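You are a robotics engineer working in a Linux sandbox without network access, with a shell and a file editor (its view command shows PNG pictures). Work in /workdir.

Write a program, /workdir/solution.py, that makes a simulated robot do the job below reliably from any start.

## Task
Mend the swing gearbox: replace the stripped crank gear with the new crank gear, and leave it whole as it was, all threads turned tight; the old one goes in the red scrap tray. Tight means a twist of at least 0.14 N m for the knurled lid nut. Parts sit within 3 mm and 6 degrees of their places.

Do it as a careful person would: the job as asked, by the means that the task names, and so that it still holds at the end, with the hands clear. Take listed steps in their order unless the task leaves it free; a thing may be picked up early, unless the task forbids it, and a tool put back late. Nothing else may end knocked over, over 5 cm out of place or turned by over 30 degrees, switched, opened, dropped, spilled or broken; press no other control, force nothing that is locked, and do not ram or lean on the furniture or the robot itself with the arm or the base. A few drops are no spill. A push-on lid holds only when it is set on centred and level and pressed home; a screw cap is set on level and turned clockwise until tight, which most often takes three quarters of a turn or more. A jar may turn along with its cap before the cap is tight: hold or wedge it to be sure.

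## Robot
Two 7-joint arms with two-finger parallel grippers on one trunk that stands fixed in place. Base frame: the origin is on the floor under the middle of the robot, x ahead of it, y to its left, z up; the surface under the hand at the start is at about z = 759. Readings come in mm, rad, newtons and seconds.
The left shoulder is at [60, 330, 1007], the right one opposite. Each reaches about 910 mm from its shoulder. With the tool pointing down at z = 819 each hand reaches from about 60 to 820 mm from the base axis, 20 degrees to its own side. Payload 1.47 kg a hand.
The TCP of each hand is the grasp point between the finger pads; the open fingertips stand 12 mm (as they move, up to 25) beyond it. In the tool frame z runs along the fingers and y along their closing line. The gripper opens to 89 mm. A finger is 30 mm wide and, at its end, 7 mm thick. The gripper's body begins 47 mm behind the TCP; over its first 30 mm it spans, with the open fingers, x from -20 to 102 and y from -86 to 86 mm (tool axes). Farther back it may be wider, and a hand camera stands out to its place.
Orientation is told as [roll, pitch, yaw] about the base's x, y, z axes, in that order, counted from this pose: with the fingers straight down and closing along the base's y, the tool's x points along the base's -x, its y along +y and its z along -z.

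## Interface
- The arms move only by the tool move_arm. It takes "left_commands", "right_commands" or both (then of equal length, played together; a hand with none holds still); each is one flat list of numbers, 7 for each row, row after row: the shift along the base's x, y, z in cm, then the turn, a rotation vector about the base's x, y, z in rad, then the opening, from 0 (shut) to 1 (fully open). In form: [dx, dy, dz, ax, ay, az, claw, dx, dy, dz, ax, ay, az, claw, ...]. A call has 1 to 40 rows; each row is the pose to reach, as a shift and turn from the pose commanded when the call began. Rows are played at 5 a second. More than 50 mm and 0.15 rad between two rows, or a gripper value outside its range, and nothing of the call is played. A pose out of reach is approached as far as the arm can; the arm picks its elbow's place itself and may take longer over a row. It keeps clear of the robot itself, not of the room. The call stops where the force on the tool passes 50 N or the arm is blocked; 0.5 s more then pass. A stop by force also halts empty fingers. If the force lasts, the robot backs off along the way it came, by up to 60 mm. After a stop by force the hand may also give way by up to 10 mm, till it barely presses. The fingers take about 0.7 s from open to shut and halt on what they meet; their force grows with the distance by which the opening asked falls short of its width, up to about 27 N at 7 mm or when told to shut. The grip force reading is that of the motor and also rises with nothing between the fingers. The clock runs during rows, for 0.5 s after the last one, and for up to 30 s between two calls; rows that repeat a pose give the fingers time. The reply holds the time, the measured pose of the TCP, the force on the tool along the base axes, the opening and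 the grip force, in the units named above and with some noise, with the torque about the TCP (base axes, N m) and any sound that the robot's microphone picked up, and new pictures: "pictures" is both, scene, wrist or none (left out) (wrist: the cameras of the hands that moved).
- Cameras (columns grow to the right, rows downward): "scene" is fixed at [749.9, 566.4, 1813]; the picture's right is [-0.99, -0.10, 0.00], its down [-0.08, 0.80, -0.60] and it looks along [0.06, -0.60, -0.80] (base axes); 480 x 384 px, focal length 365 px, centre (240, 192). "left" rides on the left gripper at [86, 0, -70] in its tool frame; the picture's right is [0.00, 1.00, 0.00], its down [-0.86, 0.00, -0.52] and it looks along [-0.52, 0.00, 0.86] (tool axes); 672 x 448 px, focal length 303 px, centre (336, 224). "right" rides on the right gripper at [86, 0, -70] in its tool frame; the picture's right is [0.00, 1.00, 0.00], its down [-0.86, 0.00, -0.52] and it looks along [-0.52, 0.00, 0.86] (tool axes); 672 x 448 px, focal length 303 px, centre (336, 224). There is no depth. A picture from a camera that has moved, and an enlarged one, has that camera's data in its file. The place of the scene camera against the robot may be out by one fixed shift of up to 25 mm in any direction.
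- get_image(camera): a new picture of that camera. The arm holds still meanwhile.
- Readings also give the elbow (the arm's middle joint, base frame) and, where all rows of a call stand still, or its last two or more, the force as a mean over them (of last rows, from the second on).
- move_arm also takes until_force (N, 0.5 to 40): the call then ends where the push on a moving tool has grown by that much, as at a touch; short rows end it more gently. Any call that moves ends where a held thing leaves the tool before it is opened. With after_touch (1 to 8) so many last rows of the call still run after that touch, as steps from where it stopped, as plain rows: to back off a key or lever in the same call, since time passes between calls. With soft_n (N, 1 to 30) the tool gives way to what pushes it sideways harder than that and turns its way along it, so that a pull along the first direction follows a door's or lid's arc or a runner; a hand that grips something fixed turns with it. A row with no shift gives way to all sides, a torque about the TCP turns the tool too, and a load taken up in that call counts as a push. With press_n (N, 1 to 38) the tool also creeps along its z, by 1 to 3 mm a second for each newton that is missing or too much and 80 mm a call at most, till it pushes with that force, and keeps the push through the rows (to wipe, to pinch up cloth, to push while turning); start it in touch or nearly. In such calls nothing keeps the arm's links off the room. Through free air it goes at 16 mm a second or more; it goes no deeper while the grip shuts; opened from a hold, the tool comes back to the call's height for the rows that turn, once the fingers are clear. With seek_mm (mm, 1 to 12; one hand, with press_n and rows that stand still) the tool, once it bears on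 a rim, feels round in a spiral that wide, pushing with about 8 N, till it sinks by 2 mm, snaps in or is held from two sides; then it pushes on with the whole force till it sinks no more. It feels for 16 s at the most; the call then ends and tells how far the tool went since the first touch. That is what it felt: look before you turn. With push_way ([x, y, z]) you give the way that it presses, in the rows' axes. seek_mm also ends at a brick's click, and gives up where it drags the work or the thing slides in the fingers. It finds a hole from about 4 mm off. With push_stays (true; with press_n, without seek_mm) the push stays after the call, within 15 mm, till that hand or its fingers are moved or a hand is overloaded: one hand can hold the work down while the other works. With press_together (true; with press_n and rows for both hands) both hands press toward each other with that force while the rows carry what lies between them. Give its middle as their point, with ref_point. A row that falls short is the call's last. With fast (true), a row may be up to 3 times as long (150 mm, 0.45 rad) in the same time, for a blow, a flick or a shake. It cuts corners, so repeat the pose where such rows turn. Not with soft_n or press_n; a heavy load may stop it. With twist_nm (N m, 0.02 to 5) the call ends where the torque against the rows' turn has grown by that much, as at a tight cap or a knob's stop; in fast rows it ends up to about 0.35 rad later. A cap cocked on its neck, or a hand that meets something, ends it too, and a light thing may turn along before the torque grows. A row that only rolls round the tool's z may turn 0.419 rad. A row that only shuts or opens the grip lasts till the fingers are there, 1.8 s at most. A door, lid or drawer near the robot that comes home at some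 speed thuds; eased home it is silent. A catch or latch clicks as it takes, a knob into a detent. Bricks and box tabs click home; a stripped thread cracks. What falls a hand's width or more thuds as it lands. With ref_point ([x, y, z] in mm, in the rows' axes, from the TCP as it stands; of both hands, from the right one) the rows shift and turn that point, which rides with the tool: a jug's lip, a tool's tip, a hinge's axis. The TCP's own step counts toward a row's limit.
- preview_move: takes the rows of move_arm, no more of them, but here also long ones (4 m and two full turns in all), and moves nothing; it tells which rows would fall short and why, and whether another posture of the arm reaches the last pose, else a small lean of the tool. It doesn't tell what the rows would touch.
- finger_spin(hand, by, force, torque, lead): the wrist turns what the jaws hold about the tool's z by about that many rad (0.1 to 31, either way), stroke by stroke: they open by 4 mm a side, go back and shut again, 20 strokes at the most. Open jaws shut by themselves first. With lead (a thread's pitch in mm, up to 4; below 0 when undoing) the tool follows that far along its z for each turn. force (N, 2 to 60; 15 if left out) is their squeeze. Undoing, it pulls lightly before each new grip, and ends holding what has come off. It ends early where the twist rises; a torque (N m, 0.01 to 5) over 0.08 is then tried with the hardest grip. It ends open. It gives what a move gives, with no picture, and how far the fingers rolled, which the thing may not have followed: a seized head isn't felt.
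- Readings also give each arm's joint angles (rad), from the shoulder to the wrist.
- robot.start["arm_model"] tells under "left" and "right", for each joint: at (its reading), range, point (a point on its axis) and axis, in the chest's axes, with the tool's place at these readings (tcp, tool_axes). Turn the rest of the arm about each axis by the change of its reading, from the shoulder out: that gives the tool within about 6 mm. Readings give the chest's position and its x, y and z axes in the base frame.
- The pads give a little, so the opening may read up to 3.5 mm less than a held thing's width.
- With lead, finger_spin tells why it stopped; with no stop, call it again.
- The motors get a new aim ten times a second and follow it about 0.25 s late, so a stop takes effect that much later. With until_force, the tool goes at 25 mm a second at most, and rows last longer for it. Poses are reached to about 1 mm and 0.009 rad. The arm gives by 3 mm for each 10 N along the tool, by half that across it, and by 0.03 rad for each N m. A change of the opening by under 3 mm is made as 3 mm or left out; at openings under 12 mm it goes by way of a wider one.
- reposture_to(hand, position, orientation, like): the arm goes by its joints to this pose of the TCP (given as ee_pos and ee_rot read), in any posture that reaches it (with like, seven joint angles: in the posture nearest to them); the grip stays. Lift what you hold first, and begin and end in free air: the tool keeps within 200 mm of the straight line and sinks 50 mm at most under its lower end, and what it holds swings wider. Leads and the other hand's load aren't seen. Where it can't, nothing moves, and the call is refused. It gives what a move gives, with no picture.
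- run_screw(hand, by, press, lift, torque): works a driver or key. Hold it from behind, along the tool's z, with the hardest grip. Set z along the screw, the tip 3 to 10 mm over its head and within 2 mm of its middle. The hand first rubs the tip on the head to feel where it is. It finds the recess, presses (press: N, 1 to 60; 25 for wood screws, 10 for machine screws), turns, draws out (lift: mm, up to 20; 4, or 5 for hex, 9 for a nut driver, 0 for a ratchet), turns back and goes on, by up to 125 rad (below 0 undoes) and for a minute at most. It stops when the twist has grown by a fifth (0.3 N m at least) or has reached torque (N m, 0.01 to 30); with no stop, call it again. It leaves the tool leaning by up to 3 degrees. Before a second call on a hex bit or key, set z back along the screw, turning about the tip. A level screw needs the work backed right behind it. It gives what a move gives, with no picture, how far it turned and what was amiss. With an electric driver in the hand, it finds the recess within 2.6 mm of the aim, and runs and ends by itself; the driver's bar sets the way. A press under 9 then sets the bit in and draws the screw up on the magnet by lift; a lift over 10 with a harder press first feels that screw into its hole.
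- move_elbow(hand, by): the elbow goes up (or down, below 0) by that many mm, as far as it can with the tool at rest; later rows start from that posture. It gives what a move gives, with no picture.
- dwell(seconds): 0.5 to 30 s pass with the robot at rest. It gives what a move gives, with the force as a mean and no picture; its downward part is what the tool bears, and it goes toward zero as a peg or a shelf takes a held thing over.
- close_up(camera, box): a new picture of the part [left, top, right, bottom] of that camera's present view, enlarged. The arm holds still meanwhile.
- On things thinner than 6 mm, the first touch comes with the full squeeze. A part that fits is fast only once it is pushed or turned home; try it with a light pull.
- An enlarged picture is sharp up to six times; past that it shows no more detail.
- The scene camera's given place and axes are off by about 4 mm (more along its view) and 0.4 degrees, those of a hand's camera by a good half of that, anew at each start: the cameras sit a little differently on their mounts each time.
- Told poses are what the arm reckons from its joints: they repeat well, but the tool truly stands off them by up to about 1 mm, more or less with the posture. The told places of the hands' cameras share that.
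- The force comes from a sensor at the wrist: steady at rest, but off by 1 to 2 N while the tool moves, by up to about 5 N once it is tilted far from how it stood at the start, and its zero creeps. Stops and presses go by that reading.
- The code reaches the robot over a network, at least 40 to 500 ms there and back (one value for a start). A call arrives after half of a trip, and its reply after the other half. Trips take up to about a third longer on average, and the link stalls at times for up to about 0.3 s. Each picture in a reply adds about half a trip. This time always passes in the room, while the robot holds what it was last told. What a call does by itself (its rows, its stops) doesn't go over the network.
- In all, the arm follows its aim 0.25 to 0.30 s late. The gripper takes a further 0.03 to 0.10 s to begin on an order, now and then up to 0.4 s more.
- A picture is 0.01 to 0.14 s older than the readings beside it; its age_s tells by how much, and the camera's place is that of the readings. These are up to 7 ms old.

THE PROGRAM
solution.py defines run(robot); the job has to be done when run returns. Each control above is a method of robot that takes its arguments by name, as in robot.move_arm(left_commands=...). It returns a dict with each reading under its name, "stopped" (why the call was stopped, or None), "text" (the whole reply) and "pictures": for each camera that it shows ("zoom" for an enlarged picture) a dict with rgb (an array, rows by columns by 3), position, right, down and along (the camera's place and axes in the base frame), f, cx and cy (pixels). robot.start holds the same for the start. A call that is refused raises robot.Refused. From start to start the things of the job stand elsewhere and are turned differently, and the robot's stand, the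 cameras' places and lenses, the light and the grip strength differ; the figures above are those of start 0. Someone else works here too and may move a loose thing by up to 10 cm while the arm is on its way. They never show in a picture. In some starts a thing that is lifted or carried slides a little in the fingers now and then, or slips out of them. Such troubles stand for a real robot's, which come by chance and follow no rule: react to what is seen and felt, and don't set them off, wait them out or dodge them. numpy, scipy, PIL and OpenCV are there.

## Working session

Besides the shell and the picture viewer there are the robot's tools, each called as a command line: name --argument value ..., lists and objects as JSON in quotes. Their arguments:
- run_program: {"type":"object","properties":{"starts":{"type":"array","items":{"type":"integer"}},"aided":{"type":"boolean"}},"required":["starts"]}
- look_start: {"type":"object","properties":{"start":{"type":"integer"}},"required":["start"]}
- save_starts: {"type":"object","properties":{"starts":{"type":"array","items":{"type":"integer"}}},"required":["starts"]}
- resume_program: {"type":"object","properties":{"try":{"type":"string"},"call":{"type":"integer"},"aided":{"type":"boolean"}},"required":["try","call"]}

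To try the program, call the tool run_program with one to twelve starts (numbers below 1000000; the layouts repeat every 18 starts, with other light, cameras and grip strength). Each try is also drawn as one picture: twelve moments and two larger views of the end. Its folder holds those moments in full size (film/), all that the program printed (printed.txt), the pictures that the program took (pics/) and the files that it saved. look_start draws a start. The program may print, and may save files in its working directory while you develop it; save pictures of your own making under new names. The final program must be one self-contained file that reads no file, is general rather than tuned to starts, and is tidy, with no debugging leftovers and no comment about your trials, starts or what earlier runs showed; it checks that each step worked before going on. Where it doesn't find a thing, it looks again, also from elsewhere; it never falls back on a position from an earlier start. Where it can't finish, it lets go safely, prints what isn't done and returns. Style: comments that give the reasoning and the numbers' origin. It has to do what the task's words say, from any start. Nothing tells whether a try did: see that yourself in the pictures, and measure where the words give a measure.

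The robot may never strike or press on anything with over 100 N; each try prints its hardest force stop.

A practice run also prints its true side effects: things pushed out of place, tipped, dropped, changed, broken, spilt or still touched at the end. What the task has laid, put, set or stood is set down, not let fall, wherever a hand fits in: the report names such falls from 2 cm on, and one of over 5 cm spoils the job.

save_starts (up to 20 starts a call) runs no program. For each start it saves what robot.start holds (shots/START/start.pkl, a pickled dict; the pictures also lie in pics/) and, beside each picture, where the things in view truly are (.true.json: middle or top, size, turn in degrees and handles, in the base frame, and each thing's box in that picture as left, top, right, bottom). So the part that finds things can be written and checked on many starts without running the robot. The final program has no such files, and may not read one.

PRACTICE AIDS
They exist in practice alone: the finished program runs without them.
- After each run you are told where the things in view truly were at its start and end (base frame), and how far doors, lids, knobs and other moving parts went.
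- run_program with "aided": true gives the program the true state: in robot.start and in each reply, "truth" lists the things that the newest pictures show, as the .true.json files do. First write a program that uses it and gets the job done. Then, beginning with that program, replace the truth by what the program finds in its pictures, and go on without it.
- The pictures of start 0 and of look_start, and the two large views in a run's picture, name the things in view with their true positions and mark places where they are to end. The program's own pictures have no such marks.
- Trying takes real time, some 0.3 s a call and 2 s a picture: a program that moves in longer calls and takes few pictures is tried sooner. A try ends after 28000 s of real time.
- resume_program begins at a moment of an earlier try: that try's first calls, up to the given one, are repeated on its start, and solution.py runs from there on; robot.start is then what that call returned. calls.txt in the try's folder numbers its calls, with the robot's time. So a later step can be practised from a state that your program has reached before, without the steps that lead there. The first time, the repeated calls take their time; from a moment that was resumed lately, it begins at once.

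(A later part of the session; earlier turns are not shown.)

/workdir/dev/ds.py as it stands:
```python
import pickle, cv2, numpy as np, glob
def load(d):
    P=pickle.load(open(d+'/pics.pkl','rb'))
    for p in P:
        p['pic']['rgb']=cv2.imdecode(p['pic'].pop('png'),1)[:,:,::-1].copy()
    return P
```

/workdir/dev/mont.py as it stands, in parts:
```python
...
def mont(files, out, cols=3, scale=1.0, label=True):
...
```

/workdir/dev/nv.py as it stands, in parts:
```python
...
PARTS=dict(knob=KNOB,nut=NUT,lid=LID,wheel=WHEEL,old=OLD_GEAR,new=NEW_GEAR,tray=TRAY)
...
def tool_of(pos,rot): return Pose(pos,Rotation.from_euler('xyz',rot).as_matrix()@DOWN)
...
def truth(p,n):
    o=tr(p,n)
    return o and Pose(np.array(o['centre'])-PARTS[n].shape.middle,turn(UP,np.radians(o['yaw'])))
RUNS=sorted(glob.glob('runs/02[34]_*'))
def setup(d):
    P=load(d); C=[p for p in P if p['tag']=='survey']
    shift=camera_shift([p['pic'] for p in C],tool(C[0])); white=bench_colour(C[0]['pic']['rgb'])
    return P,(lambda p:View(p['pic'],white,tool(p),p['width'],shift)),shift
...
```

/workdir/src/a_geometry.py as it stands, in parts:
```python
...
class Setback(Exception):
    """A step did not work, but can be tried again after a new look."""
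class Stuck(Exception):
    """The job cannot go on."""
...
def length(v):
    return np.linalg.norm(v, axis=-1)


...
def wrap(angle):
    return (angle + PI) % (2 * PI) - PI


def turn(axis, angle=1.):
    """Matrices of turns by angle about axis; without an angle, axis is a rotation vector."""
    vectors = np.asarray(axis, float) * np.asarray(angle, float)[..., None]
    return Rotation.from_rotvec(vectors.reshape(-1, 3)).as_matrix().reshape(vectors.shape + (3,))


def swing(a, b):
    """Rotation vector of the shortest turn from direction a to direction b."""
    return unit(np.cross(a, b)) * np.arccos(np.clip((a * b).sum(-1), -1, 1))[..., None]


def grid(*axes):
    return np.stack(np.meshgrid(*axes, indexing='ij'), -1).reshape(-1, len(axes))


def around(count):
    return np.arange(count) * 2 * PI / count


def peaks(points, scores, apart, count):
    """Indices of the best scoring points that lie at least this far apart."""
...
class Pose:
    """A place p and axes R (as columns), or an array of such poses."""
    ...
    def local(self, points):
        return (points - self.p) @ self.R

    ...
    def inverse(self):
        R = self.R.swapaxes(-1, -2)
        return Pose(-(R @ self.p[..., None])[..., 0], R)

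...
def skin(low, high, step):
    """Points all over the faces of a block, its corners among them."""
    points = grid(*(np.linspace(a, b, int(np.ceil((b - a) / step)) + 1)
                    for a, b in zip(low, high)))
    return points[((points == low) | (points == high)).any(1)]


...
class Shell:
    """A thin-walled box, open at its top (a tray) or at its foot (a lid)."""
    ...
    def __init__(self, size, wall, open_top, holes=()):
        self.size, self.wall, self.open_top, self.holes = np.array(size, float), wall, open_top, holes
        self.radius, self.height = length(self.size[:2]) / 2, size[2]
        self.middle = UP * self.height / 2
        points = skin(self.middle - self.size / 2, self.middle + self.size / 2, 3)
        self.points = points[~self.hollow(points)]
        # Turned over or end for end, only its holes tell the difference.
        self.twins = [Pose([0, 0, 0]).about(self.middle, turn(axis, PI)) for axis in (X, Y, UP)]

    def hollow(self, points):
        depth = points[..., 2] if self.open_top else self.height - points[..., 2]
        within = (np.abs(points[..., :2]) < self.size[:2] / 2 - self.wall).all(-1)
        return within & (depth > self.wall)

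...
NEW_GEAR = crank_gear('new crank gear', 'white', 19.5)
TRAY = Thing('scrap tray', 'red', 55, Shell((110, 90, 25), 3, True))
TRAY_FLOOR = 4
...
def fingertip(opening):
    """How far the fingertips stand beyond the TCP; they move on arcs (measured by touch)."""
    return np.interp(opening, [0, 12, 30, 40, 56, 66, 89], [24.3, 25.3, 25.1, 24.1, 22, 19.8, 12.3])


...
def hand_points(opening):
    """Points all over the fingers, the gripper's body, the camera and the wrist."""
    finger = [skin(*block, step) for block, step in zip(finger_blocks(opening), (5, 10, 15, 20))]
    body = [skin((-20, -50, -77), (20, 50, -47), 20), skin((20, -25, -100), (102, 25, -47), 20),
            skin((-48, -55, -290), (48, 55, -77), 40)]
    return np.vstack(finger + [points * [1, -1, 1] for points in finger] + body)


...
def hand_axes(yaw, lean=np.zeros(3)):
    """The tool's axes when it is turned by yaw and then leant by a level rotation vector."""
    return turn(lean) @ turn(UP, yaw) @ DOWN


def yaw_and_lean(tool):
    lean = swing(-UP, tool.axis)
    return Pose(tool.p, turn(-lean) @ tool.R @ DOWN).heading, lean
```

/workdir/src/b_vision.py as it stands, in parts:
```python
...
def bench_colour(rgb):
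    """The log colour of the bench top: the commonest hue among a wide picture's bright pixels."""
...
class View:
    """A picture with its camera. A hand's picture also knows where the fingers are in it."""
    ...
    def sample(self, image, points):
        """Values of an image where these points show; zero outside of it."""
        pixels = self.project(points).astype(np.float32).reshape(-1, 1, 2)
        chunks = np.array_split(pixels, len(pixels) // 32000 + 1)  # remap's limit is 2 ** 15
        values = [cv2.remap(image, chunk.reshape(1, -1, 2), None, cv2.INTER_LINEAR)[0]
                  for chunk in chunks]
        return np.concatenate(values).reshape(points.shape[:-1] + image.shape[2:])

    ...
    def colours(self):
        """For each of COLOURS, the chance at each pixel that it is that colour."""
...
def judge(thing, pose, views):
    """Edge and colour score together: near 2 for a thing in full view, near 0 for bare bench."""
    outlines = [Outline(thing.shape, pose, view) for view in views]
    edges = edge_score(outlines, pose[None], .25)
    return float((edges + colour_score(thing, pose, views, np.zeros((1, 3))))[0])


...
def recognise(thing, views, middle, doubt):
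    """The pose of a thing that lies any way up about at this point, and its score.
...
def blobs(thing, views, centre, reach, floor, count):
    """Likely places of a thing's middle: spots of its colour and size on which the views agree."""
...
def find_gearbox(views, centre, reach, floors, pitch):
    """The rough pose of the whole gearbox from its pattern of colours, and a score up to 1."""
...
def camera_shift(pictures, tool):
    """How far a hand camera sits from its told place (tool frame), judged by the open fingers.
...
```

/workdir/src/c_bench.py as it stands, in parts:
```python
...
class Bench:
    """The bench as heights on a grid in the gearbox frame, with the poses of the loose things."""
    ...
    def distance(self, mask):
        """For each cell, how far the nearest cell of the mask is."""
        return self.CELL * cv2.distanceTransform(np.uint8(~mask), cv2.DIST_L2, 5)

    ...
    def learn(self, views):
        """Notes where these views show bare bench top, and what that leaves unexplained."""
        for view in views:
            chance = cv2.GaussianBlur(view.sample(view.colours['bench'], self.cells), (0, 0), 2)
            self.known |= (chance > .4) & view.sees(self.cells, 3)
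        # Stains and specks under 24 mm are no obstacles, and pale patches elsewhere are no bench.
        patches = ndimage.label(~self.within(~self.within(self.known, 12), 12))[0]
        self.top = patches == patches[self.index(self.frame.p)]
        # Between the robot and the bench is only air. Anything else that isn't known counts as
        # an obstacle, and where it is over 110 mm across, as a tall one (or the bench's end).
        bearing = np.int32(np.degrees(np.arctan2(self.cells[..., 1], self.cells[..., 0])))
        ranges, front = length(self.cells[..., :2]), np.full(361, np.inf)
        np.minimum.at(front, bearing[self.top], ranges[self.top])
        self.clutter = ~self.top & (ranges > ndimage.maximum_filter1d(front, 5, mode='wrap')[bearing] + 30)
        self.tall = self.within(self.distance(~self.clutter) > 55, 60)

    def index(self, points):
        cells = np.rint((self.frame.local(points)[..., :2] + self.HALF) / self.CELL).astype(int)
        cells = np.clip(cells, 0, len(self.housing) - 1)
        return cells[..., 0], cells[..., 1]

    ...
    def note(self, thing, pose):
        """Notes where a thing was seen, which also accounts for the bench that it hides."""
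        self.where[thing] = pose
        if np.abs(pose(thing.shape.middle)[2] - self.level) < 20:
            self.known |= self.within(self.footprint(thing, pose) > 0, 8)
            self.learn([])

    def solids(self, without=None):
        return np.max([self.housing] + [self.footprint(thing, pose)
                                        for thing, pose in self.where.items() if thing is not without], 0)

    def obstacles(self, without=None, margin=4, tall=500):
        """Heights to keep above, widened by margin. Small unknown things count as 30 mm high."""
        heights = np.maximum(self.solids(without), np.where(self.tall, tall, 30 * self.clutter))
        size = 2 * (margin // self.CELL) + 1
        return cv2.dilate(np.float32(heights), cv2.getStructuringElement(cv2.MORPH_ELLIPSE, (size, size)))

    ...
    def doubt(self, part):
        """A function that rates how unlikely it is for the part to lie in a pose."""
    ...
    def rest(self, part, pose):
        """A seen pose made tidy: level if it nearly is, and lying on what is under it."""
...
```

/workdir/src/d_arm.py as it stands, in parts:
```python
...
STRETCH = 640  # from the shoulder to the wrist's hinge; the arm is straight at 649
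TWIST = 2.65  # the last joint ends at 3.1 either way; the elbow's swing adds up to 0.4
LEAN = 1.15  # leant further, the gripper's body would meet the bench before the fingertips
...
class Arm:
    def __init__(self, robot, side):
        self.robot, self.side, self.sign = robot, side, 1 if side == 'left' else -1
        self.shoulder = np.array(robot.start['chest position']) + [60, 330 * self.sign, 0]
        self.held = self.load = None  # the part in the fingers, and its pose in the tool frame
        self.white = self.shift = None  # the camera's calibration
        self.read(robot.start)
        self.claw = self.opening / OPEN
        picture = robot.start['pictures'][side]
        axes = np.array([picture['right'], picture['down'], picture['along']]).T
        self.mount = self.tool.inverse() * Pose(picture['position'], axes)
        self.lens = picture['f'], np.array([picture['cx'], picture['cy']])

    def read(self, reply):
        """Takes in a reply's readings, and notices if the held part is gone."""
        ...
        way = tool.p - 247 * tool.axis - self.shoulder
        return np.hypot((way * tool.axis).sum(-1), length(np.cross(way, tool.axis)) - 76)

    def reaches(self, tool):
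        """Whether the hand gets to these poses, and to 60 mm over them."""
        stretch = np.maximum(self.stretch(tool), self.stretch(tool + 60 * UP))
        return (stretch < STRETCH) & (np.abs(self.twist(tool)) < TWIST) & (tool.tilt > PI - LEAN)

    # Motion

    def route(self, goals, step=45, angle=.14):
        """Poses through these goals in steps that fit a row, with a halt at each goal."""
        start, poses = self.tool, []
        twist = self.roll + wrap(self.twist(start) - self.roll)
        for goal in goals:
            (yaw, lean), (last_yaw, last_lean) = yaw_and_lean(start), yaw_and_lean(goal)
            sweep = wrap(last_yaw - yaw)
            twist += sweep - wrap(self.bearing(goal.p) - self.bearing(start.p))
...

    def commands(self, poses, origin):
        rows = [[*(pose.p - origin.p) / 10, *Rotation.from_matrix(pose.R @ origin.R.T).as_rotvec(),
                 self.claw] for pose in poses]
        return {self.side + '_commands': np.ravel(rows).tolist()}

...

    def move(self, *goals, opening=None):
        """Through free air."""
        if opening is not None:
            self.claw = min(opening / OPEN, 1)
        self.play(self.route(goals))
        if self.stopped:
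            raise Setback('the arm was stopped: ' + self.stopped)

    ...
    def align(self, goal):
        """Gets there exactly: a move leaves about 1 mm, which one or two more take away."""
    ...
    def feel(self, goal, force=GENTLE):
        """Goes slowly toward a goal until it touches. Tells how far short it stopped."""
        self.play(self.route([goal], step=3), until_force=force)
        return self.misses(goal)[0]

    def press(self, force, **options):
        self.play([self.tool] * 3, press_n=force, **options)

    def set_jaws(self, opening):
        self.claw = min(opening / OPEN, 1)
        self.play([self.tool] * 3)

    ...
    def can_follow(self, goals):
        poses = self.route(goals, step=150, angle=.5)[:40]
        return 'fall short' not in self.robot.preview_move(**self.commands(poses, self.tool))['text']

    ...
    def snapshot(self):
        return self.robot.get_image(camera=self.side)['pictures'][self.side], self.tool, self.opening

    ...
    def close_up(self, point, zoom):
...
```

```bash
cd /workdir/src; python3 - <<'EOF'
s=open('d_arm.py').read()
a=s.index("    def commands(self, poses, origin):"); b=s.index("    def move(self, *goals")
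s=s[:a]+'''    def commands(self, poses):
        """Rows are reckoned from the measured pose, so that errors don't add up."""
        rows = [[*(pose.p - self.tool.p) / 10,
                 *Rotation.from_matrix(pose.R @ self.tool.R.T).as_rotvec(), self.claw]
                for pose in poses]
        return {self.side + '_commands': np.ravel(rows).tolist()}

    def play(self, poses, **options):
        for first in range(0, len(poses), 40):
            reply = self.robot.move_arm(**self.commands(poses[first:first + 40]), **options)
            self.read(reply)
            if 'out of reach' in reply['text']:
                self.stopped = 'out of reach'
            if self.stopped:
                return

'''+s[b:]
s=s.replace("self.commands(poses, self.tool))['text']","self.commands(poses))['text']")
s=s.replace('''    # Motion
''','''    def drawn_in(self, tool):
        """This pose, brought as much nearer to the shoulder as it takes to reach it."""
        nearer = tool + np.arange(0, 300, 2)[:, None] * (turn(UP, self.bearing(tool.p)) @ -X)
        return nearer[np.argmax(self.stretch(nearer) < STRETCH)]

    # Motion
''')
open('d_arm.py','w').write(s)
EOF
cat > e_job.py <<'EOF'
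# ---------------------------------------------------------------------------------------------
# Ways to hold a part
# ---------------------------------------------------------------------------------------------

def plain_grip(part, spin):
    """The tool's pose in the part's frame for the grip from above in which the part is fitted."""
    return Pose(UP * part.grip_height, hand_axes(spin))


@functools.lru_cache(None)
def slanted_grips(part):
    """For each of the part's holds: all tool poses (in the part's frame) that put the pads on it
    without fouling the rest of the part, their width, and a cost for being shallow or off centre."""
    found = []
    spins = around(16)[:8] if isinstance(part.shape, Round) else [0]
    for point, closing, width in part.holds:
        square = turn(swing(Y, closing)) @ DOWN
        spin, slant, flip, aside, depth = grid(spins, around(48), [0, PI], [0, -7, 7], [14, 9, 5]).T
        axes = turn(UP, spin) @ turn(closing, slant) @ square @ turn(UP, flip)
        tip = fingertip(width)
        grips = Pose(point, axes) * Pose(np.stack([-aside, 0 * aside, depth - tip], 1))
        x, y, z = np.moveaxis(grips.inverse()(part.shape.points[::3]), -1, 0)
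        in_the_way = (np.abs(x) < 16) & (z < tip + 2) & (np.abs(y) > width / 2 + 2)
        clear = ~(in_the_way | (z < -35)).any(1)  # the gripper's body begins at z = -47
        found.append((grips[clear], width, (np.abs(aside) / 45 + (14 - depth) / 40)[clear]))
    return found


# Directions in a part's frame that may point up when it is let go, from upright to upside down.
UPS = np.vstack([UP] + [turn(UP, around(16)) @ turn(Y, np.radians(degrees)) @ UP
                        for degrees in (8, 16, 25, 35, 45, 60, 75, 90, 105, 120)])


def best_rests(part, grips, opening):
    """For each grip, how nearly upright the part can be set down in it before the hand meets the
    bench: the direction that is then up, and a cost, which is infinite if there is none."""
    floor = (part.shape.points @ UPS.T).min(0)
    lowest = np.array([(grip(hand_points(opening)) @ UPS.T).min(0) for grip in grips])
    lean = np.arccos(np.clip(-grips.axis @ UPS.T, -1, 1))
    cost = 3 * np.arccos(UPS[:, 2]) + lean ** 2 / 2
    cost[(lowest < floor + 1.5) | (lean > LEAN)] = np.inf
    return UPS[cost.argmin(1)], cost.min(1)


# ---------------------------------------------------------------------------------------------
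# The job
# ---------------------------------------------------------------------------------------------

BENCH_GUESS = np.array([550., 0., 759.])  # the middle of the robot's reach, at the told height
SEEN = .95  # a thing scores 1.2 to 1.8 where it is (see judge), and far less where it isn't
APPROACH = 45  # the last stretch to a grip runs straight along the fingers, and begins with a look
TIGHT = .25  # N m on the nut: well over the 0.14 asked, and under the 0.39 at which the pads slip

# Wide looks: a point on the bench (gearbox frame) and a turn of the hand. The first round covers
# the work place, the others see behind the gearbox and farther out.
LOOKS = [[(-120, 0, 0), (40, 0, 0)],
         [(120, 40, PI), (-80, -40, PI)],
         [(-40, -120, PI / 2), (-40, 160, -PI / 2), (-230, 0, -PI / 2), (140, -80, PI / 2)]]


class Job:
    def __init__(self, robot):
        self.robot = robot
        self.arms = [Arm(robot, 'left'), Arm(robot, 'right')]
        self.main = self.arm = None  # the arm that does the job, and the one now at work
        self.frame = self.bench = None
        self.spin = 0  # the main hand's yaw at the gearbox, in the gearbox frame
        self.home = {}  # each part's pose in the gearbox, as measured before it is taken off

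    def steps(self):
        return [('find the gearbox, the tray and the new gear', self.survey),
                ('pull the knob off', lambda: self.take_off(KNOB)),
                ('unscrew the lid nut', lambda: self.take_off(NUT)),
                ('lift the lid off', lambda: self.take_off(LID)),
                ('lift the worm wheel out', lambda: self.take_off(WHEEL)),
                ('put the stripped gear into the scrap tray', self.scrap),
                ('fit the new crank gear', lambda: self.put_on(NEW_GEAR)),
                ('fit the worm wheel', lambda: self.put_on(WHEEL)),
                ('fit the lid', lambda: self.put_on(LID)),
                ('screw the lid nut tight', lambda: self.put_on(NUT)),
                ('push the knob home', lambda: self.put_on(KNOB))]

    def persist(self, task, step):
        """Does a step. After a setback it sets aside what it holds and begins the step anew."""
        for _ in range(7):
            try:
                if self.arm and self.arm.held:
                    self.set_aside()
                return step()
            except Setback as setback:
                print(f'{task}: {setback}; trying again')
        raise Stuck('it went wrong too often')

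    # Getting about

    def travel(self, goal, opening=None):
        """Goes up, across and down to a pose, with hand and load 12 mm over all in their way."""
        arm = self.arm
        start = arm.tool
        if self.bench is None:  # the hands are then still far above everything
            return arm.move(arm.drawn_in(goal), opening=opening)
        points = [hand_points(round(width)) for width in (arm.opening, opening or arm.opening)]
        points = np.vstack(points + ([arm.load(arm.held.shape.points)] if arm.held else []))
        heights = self.bench.obstacles(tall=30)
        safe = 12 + max(pose.p[2] - self.bench.gap(heights, pose(points))
                        for pose in [start] + arm.route([goal], step=8, angle=.08))

        def above(pose):
            """Straight up as far as the arm is sure to reach, then nearer to it if need be."""
            rise = safe - pose.p[2]
            return [arm.drawn_in(pose + UP * step) for step in sorted({min(rise, 60), rise})
                    if step > 0]
        if above(start):
            arm.move(*above(start))
        arm.move(*above(goal)[::-1], goal, opening=opening)

    def viewpoint(self, point, distance, yaw, opening):
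        """A clear pose from which the tool points at a place: from above, or leant if it is far."""
        arm = self.arm
        bearing = arm.bearing(point)
        yaw = bearing + PI + np.clip(wrap(yaw - bearing - PI), -TWIST, TWIST)
        for lean in np.arange(0, .9, .1):
            axes = hand_axes(yaw, turn(UP, bearing) @ -Y * lean)
            pose = Pose(point - distance * axes[:, 2], axes)
            if self.bench:
                gap = self.bench.gap(self.bench.obstacles(tall=30), pose(hand_points(round(opening))))
                pose = pose + UP * max(0, 15 - gap)
            if arm.stretch(pose) < STRETCH:
                break
        return arm.drawn_in(pose)

    def withdraw(self, arm):
        """Takes a hand back beside the trunk, where it is out of the other's way and view."""
        self.arm = arm
        place = arm.shoulder + [190, 90 * arm.sign, 90]
        twist = np.clip(arm.roll, -2, 2)
        self.travel(Pose(place, hand_axes(arm.bearing(place) + PI + twist)), OPEN)

    def use(self, arm):
        if arm is not self.arm:
            self.withdraw(self.arm)
            self.arm = arm
            if arm.white is None:
                self.look_around(LOOKS[0])

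    # Finding things

    def look_around(self, looks):
        """Wide views from 290 mm up. The first ones of a camera also serve to calibrate it."""
        arm, shots = self.arm, []
        for x, y, spin in looks:
            yaw = self.frame.heading + self.spin + spin
            self.travel(self.viewpoint(self.frame([x, y, 0]), 290, yaw, OPEN), OPEN)
            shots.append(arm.snapshot())
        if arm.white is None:
            arm.white = bench_colour(shots[0][0]['rgb'])
            arm.shift = camera_shift([picture for picture, _, _ in shots], shots[0][1])
        views = [arm.view(*shot) for shot in shots]
        if self.bench:
            self.bench.learn(views)
        return views

    def look_closely(self, point, distance, zoom):
        """Three views of a place. The camera rides beside the tool, so turning the hand moves it."""
        views = []
        for twist in np.array([2.1, 0, -2.1]) * np.copysign(1, self.arm.roll):
            yaw = self.arm.bearing(point) + PI + twist
            self.travel(self.viewpoint(point, distance, yaw, OPEN), OPEN)
            views.append(self.arm.close_up(point, zoom))
        return views

    def inspect(self, part, pose, reach, spread):
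        """Fits a part near a pose in one new close view. None if it isn't there like that."""
        view = self.arm.close_up(pose(part.shape.middle), 1.8 if part is LID else 3.3)
        spread = np.array(spread) * [1, 1, 1, 1, 1, part is LID]
        found = fit(part, [view], [pose], reach, spread)[0]
        return found if judge(part, found, [view]) > SEEN else None

    def first_sight(self):
        """The gearbox's rough pose, and the views that show it. If the first pictures don't, the
        hands spread out and turn, so that their fingers hide other parts of the bench."""
        pictures = dict(self.robot.start['pictures'])
        for attempt in range(3):
            views = [View(pictures[arm.side], bench_colour(pictures[arm.side]['rgb']),
                          arm.tool, arm.opening) for arm in self.arms]
            scene = View(pictures['scene'], bench_colour(pictures['scene']['rgb']))
            floors = BENCH_GUESS[2] + np.arange(-75, 76, 25)
            frame, score = find_gearbox(views + [scene], BENCH_GUESS, 700, floors, 12)
            if score > .25:
                return frame, views
            for arm in self.arms:
                place = arm.shoulder + [400, (150 * attempt - 130) * arm.sign, 130]
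                arm.move(Pose(place, hand_axes(arm.bearing(place) + arm.sign * (1 - attempt * 2.))))
                pictures[arm.side] = arm.snapshot()[0]
            pictures['scene'] = self.robot.get_image(camera='scene')['pictures']['scene']
        raise Stuck('the gearbox is nowhere to be seen')

    def choose_arm(self, views):
        """The arm that must reach the gearbox from above and has the least stretch to the rest.
        Its camera best points away from the motor."""
        loose = [blobs(thing, views, self.frame.p, 260, self.frame.p[2], 1)[0] * [1, 1, 0]
                 + UP * self.frame.p[2] for thing in (NEW_GEAR, TRAY)]

        def cost(choice):
            arm, spin = choice
            at_seats = Pose(self.frame([KNOB.seat, NUT.seat]) + 30 * UP,
                            hand_axes(self.frame.heading + spin))
            stretch = max(arm.stretch(at_seats).max(), arm.stretch(Pose(loose, DOWN)).max())
            return stretch + 1000 * (not arm.reaches(at_seats).all()) + 40 * spin
        self.main, self.spin = min(((arm, spin) for arm in self.arms for spin in (0, PI)), key=cost)

    def measure_gearbox(self, views, level=None):
        """Knob and nut sit on the long shaft and the stud, and so give the gearbox frame."""
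        feet = []
        for part in (KNOB, NUT):
            slack = level is None
            pose = fit(part, views, [Pose(self.frame(part.seat))], [12, 12, 20 * slack],
                       [3, 3, 3 * slack, 0, 0, 0])[0]
            if judge(part, pose, views) < .8:  # lower than SEEN, as views from afar differ a little
                raise Setback(f'the {part.name} does not show on the gearbox')
            feet.append(pose.p)
        seen, drawn = feet[0] - feet[1], KNOB.seat - NUT.seat
        axes = turn(UP, np.arctan2(seen[1], seen[0]) - np.arctan2(drawn[1], drawn[0]))
        self.frame = Pose(np.mean(feet, 0) - axes @ (KNOB.seat + NUT.seat) / 2, axes)

    def touch_bench(self):
        """The bench's height: pictures tell it to 2 mm, a touch with the shut fingers to 0.5."""
        arm, bench = self.arm, self.bench
        spots = bench.cells[::5, ::5][bench.room(0, None)[::5, ::5] > 35]
        spots = spots[np.argsort(length(spots - self.frame.p))]
        tools = Pose(spots + UP * fingertip(0), hand_axes(self.frame.heading + self.spin))
        heights = bench.obstacles()
        for tool in tools[arm.reaches(tools)]:
            if bench.gap(heights, tool(hand_points(0))) > -1:
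                self.travel(tool + 15 * UP, 0)
                if 1 < arm.feel(tool + -8 * UP, force=2) < 15:
                    arm.play([arm.tool])
                    return arm.tool.p[2] - fingertip(0)
                break
        return bench.level

    def survey(self):
        self.bench = None
        self.frame, first_views = self.first_sight()
        self.choose_arm(first_views)
        self.withdraw(next(arm for arm in self.arms if arm is not self.main))
        self.arm = self.main
        wide = self.look_around(LOOKS[0])
        floors = self.frame.p[2] + np.arange(-40, 41, 8)
        self.frame, _ = find_gearbox(wide, self.frame.p, 40, floors, 5)
        close = self.look_closely(self.frame([-8, 0, 85]), 70, 2)
        self.measure_gearbox(close)
        self.map_bench(wide + first_views)
        self.frame = self.frame + UP * (self.touch_bench() - self.bench.level)
        self.measure_gearbox(close, self.frame.p[2])
        self.map_bench(wide + first_views)
        self.find_tray(wide)
        self.find(NEW_GEAR, wide)

    def map_bench(self, views):
        self.bench = Bench(self.frame, views)
        for part in (KNOB, NUT, LID, WHEEL, OLD_GEAR):
            self.bench.where[part] = self.frame * Pose(part.seat)

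    def sightings(self, thing, views=None):
        """Yields places where the thing may be, with the wide views; takes more as they run out."""
        tried = []
        for looks in LOOKS:
            views = views if views and looks is LOOKS[0] else (views or []) + self.look_around(looks)
            for place in blobs(thing, views, self.frame([-30, 20, 0]), 300, self.bench.level, 3):
                if all(length(place - other) > thing.bulk for other in tried):
                    tried.append(place)
                    yield place, views
        raise Stuck(f'the {thing.name} is nowhere to be seen')

    def fit_tray(self, views, place):
        foot = [place[0], place[1], self.bench.level]
        guesses = [Pose(foot, turn(UP, yaw)) for yaw in around(36)[:18]]
        poses = fit(TRAY, views, guesses, [30, 30, 0], [8, 8, 0, 0, 0, .15], keep=2)
        score, pose = max(((judge(TRAY, pose, views), pose) for pose in poses), key=lambda x: x[0])
        self.bench.where.pop(TRAY, None)
        if score > .8:
            self.bench.note(TRAY, pose)
        return TRAY in self.bench.where

    def find_tray(self, views=None):
        for place, views in self.sightings(TRAY, views):
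            if self.fit_tray(views, place):
                return

    def find(self, part, views=None):
        """Searches for a part, wherever and whichever way up it lies."""
        bench = self.bench
        for place, _ in self.sightings(part, views):
            close = self.look_closely(place, *((110, 1.7) if part is LID else (80, 3)))
            place = blobs(part, close, place, 2 * part.bulk, bench.level, 1)[0]
            pose, score = recognise(part, close, place, bench.doubt(part))
            if score > .75:  # lower than SEEN, as the gearbox may hide it from one side
                return bench.note(part, bench.rest(part, pose))

    def locate(self, part):
        if part not in self.bench.where:
            self.find(part)
        return self.bench.where[part]

    # Planning

    def on_pin(self, part, pose):
        offset = self.frame.local(pose.p) - part.seat
        return length(offset[:2]) < 3 and -4 < offset[2] < part.pin - part.seat[2] + 1 and pose.tilt < .1

    def clear_grips(self, part, tools, opening, margin):
        """Which of these tool poses the open hand can come down to without touching anything."""
        heights, points = self.bench.obstacles(part, margin), hand_points(opening)
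        clear = np.ones(len(tools.p), bool)
        for back in np.linspace(0, APPROACH, 4):
            clear[clear] = self.bench.gap(heights, (tools[clear] * Pose(-back * UP))(points)) > 1
        return clear

    def plain_way(self, part):
        """The plain grip in which the main arm can take the part as it stands, or None."""
        arm, pose = self.main, self.locate(part)
        if self.on_pin(part, pose):
            return plain_grip(part, self.spin)
        if pose.tilt > 0:
            return None
        grips = plain_grip(part, self.spin + (around(24) if part is not LID else np.zeros(1)))
        grips = grips[arm.reaches(pose * grips)]
        turning = np.abs(arm.twist(pose * grips) - arm.twist(self.frame * plain_grip(part, self.spin)))
        for margin in (10, 4):
            clear = self.clear_grips(part, pose * grips, part.opening, margin)
            if clear.any():
                return grips[clear][np.argmin(turning[clear])]
        return None

    def slanted_ways(self, part):
        """Ways to take a part as it lies and set it down more upright or nearer, best first."""
        pose, ways = self.locate(part), []
        for arm in self.arms:
            for grips, width, costs in slanted_grips(part):
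                reached = arm.reaches(pose * grips)
                grips, costs = grips[reached], costs[reached] + .6 * (arm is not self.main)
                # In a tight corner the fingers come with less room to spare, at a cost.
                for spare, margin, extra in ((16, 6, 0), (12, 2, .4), (8, 0, 1)):
                    opening = round(width + spare)
                    clear = self.clear_grips(part, pose * grips, opening, margin)
                    if clear.any():
                        ups, cost = best_rests(part, grips[clear], opening)
                        cost += costs[clear] + extra + (PI - (pose * grips[clear]).tilt) ** 2 / 2
                        best = peaks(grips[clear].R.reshape(-1, 9), -cost, .25, 12)
                        ways += [(cost[i], arm, grips[clear][i], opening, width, ups[i]) for i in best]
                    grips, costs = grips[~clear], costs[~clear]
        return [way[1:] for way in sorted(ways, key=lambda way: way[0])]

    def resting_place(self, arm, part, grip, opening, up, origin, floor=0):
        """The best pose in which to let go of a part, with its direction `up` pointing up: on the
        bench or, with floor, in the tray. origin is the tool's pose from which it is carried."""
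        bench, shape = self.bench, part.shape
        room, pitch = bench.room(floor, part), 2 if floor else 6
        spots = bench.cells[::pitch, ::pitch][room[::pitch, ::pitch] > part.bulk]
        spots = spots[length(spots - self.frame.p) < 330]
        upright = Pose([0, 0, 0], turn(swing(up, UP)))
        foot = -upright(shape.middle) * [1, 1, 0] + UP * (floor - upright(shape.points)[:, 2].min())
        poses = Pose(spots[:, None], turn(UP, self.frame.heading + around(24))) * (upright + foot)
        poses = poses[arm.reaches(poses * grip)]
        tools = poses * grip
        free = room[bench.index(poses(shape.points[::len(shape.points) // 70]))].min(1)
        to_edge = bench.distance(~bench.top)[bench.index(poses.p)]
        # A short carry with little turning, to a roomy place that is well within reach and far
        # enough from the bench's edge for a round part to topple or roll a little.
        cost = (length(tools.p - origin.p) + 15 * np.abs(arm.twist(tools) - arm.twist(origin))
                + 6 * np.maximum(35 - free, 0) + 2 * np.maximum(90 - to_edge, 0)
                + np.maximum(arm.stretch(tools) - 560, 0) / 2)
        if not floor:
            next_grip = Pose(poses.p + UP * part.grip_height, poses.R @ hand_axes(self.spin))
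            handy = self.main.reaches(next_grip) if part is LID and up[2] > .95 else \
                self.main.stretch(Pose(next_grip.p + 60 * UP, DOWN)) < STRETCH - 5
            cost += 1000 * ~handy
        heights, points = bench.obstacles(part, 6), hand_points(opening)
        for i in np.argsort(np.where(free > 6, cost, np.inf))[:min(500, (free > 6).sum())]:
            if bench.gap(heights, tools[i](points)) > .5:
                return poses[i]
        return None

    # Handling

    def take(self, part, grip, opening, width):
        """Looks at the part once more from close by, grips it and lifts it free."""
        arm, bench = self.arm, self.bench
        pose = bench.where[part]
        self.travel(pose * grip * Pose(-APPROACH * UP), opening)
        loose = .06 * (pose.tilt > 0)
        pose = self.inspect(part, pose, [8, 8, 0], [2, 2, 15 * loose, loose, loose, .05])
        del bench.where[part]
        if pose is None:
            raise Setback(f'the {part.name} is not where it was')
        pinned = self.on_pin(part, pose)
        if pinned and part not in self.home:
            self.home[part] = pose
        tool = pose * grip
        arm.align(tool * Pose(-30 * UP))
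        if arm.feel(tool, force=5) > 4:
            arm.move(arm.tool * Pose(-30 * UP))
            raise Setback(f'the fingers met something on their way to the {part.name}')
        if part is NUT and pinned:
            if 'come off' not in arm.spin(by=-30, lead=-.8, force=30):
                arm.set_jaws(opening)
                raise Setback('the nut has not come off its thread')
            pose = pose + UP * (arm.tool.p[2] - tool.p[2])
        arm.set_jaws(0)
        if abs(arm.opening - width) > 4:
            arm.set_jaws(opening)
            arm.move(arm.tool * Pose(-30 * UP))
            raise Setback(f'the fingers did not close on the {part.name}')
        # The fingers have centred it between them. While it still rests where it stood, a picture
        # shows how far ahead it sits in them.
        load = arm.tool.inverse() * pose
        pose = arm.tool * Pose(load.p * [1, 0, 1] if not loose else load.p, load.R)
        pose = self.inspect(part, pose, [4, 4, 0], [1, 1, 15 * loose, loose, loose, .03]) or pose
        arm.held, arm.load = part, arm.tool.inverse() * pose
        arm.release_opening = opening
        rise = self.frame.p[2] + part.pin + 6 - pose.p[2] if pinned else 10
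        # The knob takes 5 N to pull off; three times that means that the part is caught.
        if arm.feel(arm.tool + UP * rise, force=16) > 4:
            self.let_go(None)
            raise Setback(f'the {part.name} is caught')

    def let_go(self, pose):
        """Opens and backs away. pose is where the part stays, or None if that has to be seen."""
        arm = self.arm
        part, arm.held = arm.held, None
        arm.set_jaws(arm.release_opening)
        if pose is not None:
            self.bench.where[part] = pose
        arm.move(arm.tool * Pose(-APPROACH * UP))

    def set_down(self, pose):
        """Lowers the held part until it is felt to rest, and only then lets go."""
        arm, part = self.arm, self.arm.held
        tool = pose * arm.load.inverse()
        self.travel(tool + 25 * UP)
        short = arm.feel(tool + -10 * UP) - 10
        if short > 3:  # it may have slid down in the fingers, but a real touch also holds firm
            short = arm.feel(tool + -10 * UP) - 10
        if short > 12:
            self.bench.block(pose.p)
            raise Setback(f'something is in the way under the {part.name}')
        # From under 10 degrees even the slim knob and nut fall onto their feet.
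        self.let_go(self.bench.rest(part, Pose(pose.p, turn(swing(pose.axis, UP)) @ pose.R))
                    if pose.tilt < .17 else None)

    def set_aside(self):
        """Sets the held part down on a free place of the bench."""
        arm, part = self.arm, self.arm.held
        grip = arm.load.inverse()
        ups, _ = best_rests(part, grip[None], arm.release_opening)
        pose = self.resting_place(arm, part, grip, arm.release_opening, ups[0], arm.tool)
        if pose is None:
            raise Stuck(f'there is no room to set the {part.name} down')
        self.set_down(pose)

    def shift(self, part):
        """Takes a part that has fallen over or is out of the main arm's plain reach, in whatever
        grip and hand will do, and sets it down as upright and handy as that grip allows."""
        for arm, grip, opening, width, up in self.slanted_ways(part)[:60]:
            tool = self.bench.where[part] * grip
            pose = self.resting_place(arm, part, grip, opening, up, tool)
            if pose is None:
                continue
            self.use(arm)
            goals = [tool * Pose(-APPROACH * UP), tool, tool + 60 * UP, pose * grip + 60 * UP, pose * grip]
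            if arm.can_follow(goals):
                self.take(part, grip, opening, width)
                return self.set_down(pose)
        del self.bench.where[part]
        raise Setback(f'there is no way to take hold of the {part.name}')

    def make_ready(self, part, on_bench=False):
        """Sees to it that the part stands where the main arm can take it; returns that grip."""
        for _ in range(4):  # one shift turns a part by about 90 degrees
            grip = self.plain_way(part)
            if grip is not None and not (on_bench and self.locate(part).p[2] > self.bench.level + 2):
                return grip
            self.shift(part)
        raise Setback(f'the {part.name} will not stand up')

    def pick_up(self, part):
        grip = self.make_ready(part)
        self.use(self.main)
        self.take(part, grip, part.opening, part.width)

    def insert(self, part, home):
        """Slips the held part onto its pin, down to its seat or to where it has to be driven."""
        arm = self.arm
        axes = home.R @ hand_axes(self.spin)
        seat = home.p[2]
        tip = seat + part.pin - part.seat[2]

        def tool_at(height):
            return Pose([*home.p[:2], height] - axes @ arm.load.p, axes)

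        def foot():
            return (arm.tool * arm.load).p[2]

        def check_grip():
            """A part slides in the fingers along its own axis, if at all."""
            pose = self.inspect(part, arm.tool * arm.load, [0, 0, 8], [.4, .4, 3, .03, .03, 0])
            if pose is None or pose.tilt > .09:
                raise Setback(f'the {part.name} does not sit straight in the fingers')
            arm.load = arm.tool.inverse() * pose

        self.travel(tool_at(max(tip, self.frame.p[2] + PINS[-1][2]) + 14))
        check_grip()
        arm.align(tool_at(foot()))
        arm.feel(tool_at(tip + 4))
        arm.align(tool_at(foot()))
        # The nut's thread begins 3.5 mm over its seat, and the knob's snap 2 mm over it.
        enough = seat + {NUT: 5.5, KNOB: 4}.get(part, 1.5)
        arm.feel(tool_at(seat - 3))
        if foot() > enough:
            arm.press(6, seek_mm=3)
            arm.feel(arm.tool + UP * (seat - 3 - foot()))
        if foot() > enough:
            check_grip()
        if foot() > enough:
            arm.feel(arm.tool + UP * (tip + 6 - foot()), force=16)
            raise Setback(f'the {part.name} does not go down on its pin')

    def tighten(self):
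        """Returns whether the nut took the torque. The jaws let go of it between the strokes."""
        self.arm.held = None
        outcome = self.arm.spin(by=30, lead=.8, force=25, torque=TIGHT)
        slipped_at = re.search(r'at about ([\d.]+) N m', outcome)  # weak pads may give up earlier
        return 'rose to the torque' in outcome or bool(slipped_at and float(slipped_at[1]) > .18)

    def push_knob(self, home):
        """The pads would slide along the knob, so the shut fingertips press on its top."""
        top = Pose(home.p + UP * (KNOB.shape.height + fingertip(0)), home.R @ hand_axes(self.spin))
        self.arm.set_jaws(0)
        self.arm.feel(top + -3 * UP)
        self.arm.press(20)

    # The steps

    def take_off(self, part):
        if self.on_pin(part, self.locate(part)):
            self.pick_up(part)
            self.set_aside()
        self.make_ready(part, on_bench=True)

    def scrap(self):
        arm, bench = self.main, self.bench
        if TRAY not in bench.where:
            self.find_tray()
        self.pick_up(OLD_GEAR)
        yaw = yaw_and_lean(arm.tool)[0]
        self.travel(self.viewpoint(bench.where[TRAY].p, 140, yaw, arm.opening))
        if not self.fit_tray([arm.view(*arm.snapshot())], bench.where[TRAY].p):
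            raise Setback('the tray is not where it was')
        # To reach a far tray the hand leans, and the gear comes down on its rim first.
        for lean in (0, .2, -.2, .4, -.4, .6, -.6):
            grip = arm.load.inverse()
            up = turn(grip.R[:, 1], lean) @ UP
            pose = self.resting_place(arm, OLD_GEAR, grip, OLD_GEAR.opening, up, arm.tool, TRAY_FLOOR)
            if pose is not None:
                break
        else:
            raise Setback('the tray is out of reach')
        self.set_down(pose)
        place = self.locate(OLD_GEAR)(OLD_GEAR.shape.middle)
        self.travel(self.viewpoint(place, 130, yaw_and_lean(self.arm.tool)[0], OPEN), OPEN)
        if self.inspect(OLD_GEAR, bench.where[OLD_GEAR], [8, 8, 0], [2, 2, 0, 0, 0, 0]) is None:
            self.find(OLD_GEAR)
        if not self.fit_tray([self.arm.view(*self.arm.snapshot())], bench.where[TRAY].p):
            self.find_tray()
        offset = bench.where[TRAY].local(bench.where[OLD_GEAR](OLD_GEAR.shape.middle))
        if (np.abs(offset) > [42, 32, 28]).any():
            raise Setback('the stripped gear does not lie in the tray')

    def put_on(self, part):
        arm = self.main
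        home = self.home.get(OLD_GEAR if part is NEW_GEAR else part) or self.frame * Pose(part.seat)
        self.pick_up(part)
        self.insert(part, home)
        fast = part is not NUT or self.tighten()
        self.let_go(None)
        self.bench.where[part] = home
        if part is KNOB:
            self.push_knob(home)
        # Seen as before it was taken off, a part on its pin shows its height to a fraction of a mm.
        self.travel(home * plain_grip(part, self.spin) + APPROACH * UP, part.opening)
        pose = self.inspect(part, home, [0, 0, 8], [.5, .5, 3, .04, .04, .03])
        if pose is None or length(pose.p - home.p) > 1.6 or pose.tilt > .07:
            del self.bench.where[part]
            raise Setback(f'the {part.name} does not sit right')
        if not fast:
            raise Setback('the nut did not get tight')

    def finish(self):
        """Leaves the hands empty and clear, whatever has happened."""
        for step in (self.set_aside, lambda: self.withdraw(self.arm)):
            try:
                if self.arm and (self.arm.held or step != self.set_aside):
                    step()
            except (Setback, Stuck, self.robot.Refused) as trouble:
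                print(f'While clearing away: {trouble}')


def run(robot):
    job = Job(robot)
    steps = job.steps()
    try:
        while steps:
            job.persist(*steps[0])
            steps.pop(0)
        print('The gearbox is mended.')
    except (Stuck, robot.Refused) as trouble:
        print(f'Giving up: {trouble}. Not done: ' + '; '.join(task for task, _ in steps) + '.')
    job.finish()
EOF
python3 - <<'EOF'
s=open('c_bench.py').read()
s=s.replace('''    def solids(self''','''    def block(self, point):
        """Notes that something unseen stands at this place."""
        self.known &= length(self.cells - point) > 30
        self.learn([])

    def solids(self''')
open('c_bench.py','w').write(s)
EOF
cd ..; cat > /tmp/t4.py <<'EOF'
exec(open('dev/nv.py').read())
ims=[]
for d in RUNS[:18]:
    P,vw,shift=setup(d); S=[vw(p) for p in P if p['tag']=='survey']
    i=int(d.split('start')[1])%18; s=pickle.load(open('shots/%d/start.pkl'%i,'rb'))
    V=[View(s['pictures'][h],bench_colour(s['pictures'][h]['rgb']),tool_of(s[h+'_ee_pos'],s[h+'_ee_rot']),s[h+'_width']) for h in ('left','right')]
    g=truth(P[0],'lid')+(-56*UP); t=time.time(); b=Bench(g,S+V); t1=time.time()-t
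    for n in ('tray','new'):
        T=truth(P[0],n) or truth(P[1],n)
        if T: b.note(PARTS[n],T)
    t=time.time(); h=b.obstacles(); t2=time.time()-t
    im=np.dstack([b.top*150,np.clip(h*2.5,0,255)*~b.tall,b.tall*200+b.clutter*55]).astype('u1'); ims.append(im)
print(t1,t2)
mont(ims,'v/a.png',6,.7)
EOF
python3 /tmp/t4.py
```

```text
0.7632317543029785 0.004765033721923828
```

View /workdir/v/a.png

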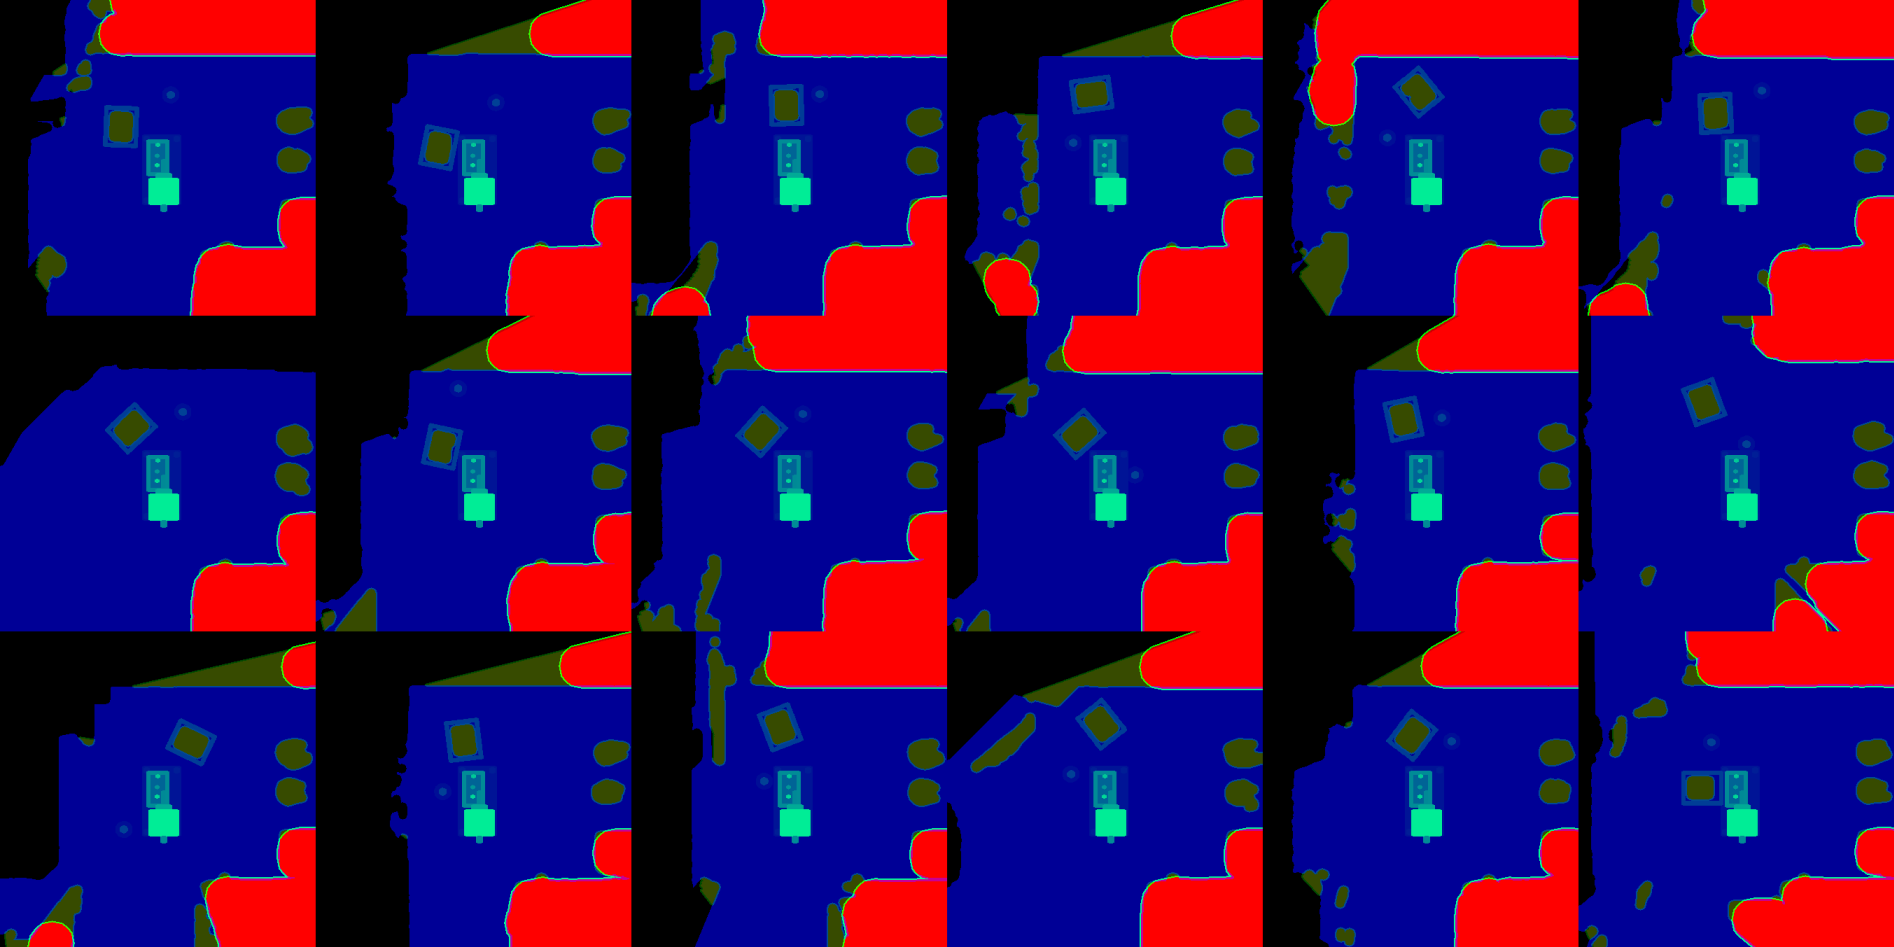

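```bash
cd /workdir; python3 - <<'EOF'
s=open('src/a_geometry.py').read()
s=s.replace('''        points = skin(self.middle - self.size / 2, self.middle + self.size / 2, 3)
        self.points = points[~self.hollow(points)]
''','''        half = self.size / 2
        points = np.vstack([skin(self.middle - half + inset, self.middle + half - inset, 3)
                            for inset in (0, wall - .01)])
        self.points = points[~self.hollow(points)]
''')
s=s.replace("Shell((110, 90, 25), 3, True)","Shell((110, 90, 25), 4, True)")
open('src/a_geometry.py','w').write(s)
s=open('src/c_bench.py').read()
s=s.replace('''            chance = cv2.GaussianBlur(view.sample(view.colours['bench'], self.cells), (0, 0), 2)
''','''            # The floor of the room has much the same hue, but is under 0.6 times as bright.
            bright = view.rgb.mean(2) + 6 > .6 * np.exp(view.white).mean()
            chance = cv2.GaussianBlur(view.sample(view.colours['bench'] * bright, self.cells), (0, 0), 2)
''')
open('src/c_bench.py','w').write(s)
s=open('/tmp/t4.py').read().replace("Bench(g,S+V)","Bench(g,S)")
open('/tmp/t4.py','w').write(s)
EOF
python3 /tmp/t4.py
```

```text
0.46137166023254395 0.005632877349853516
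```

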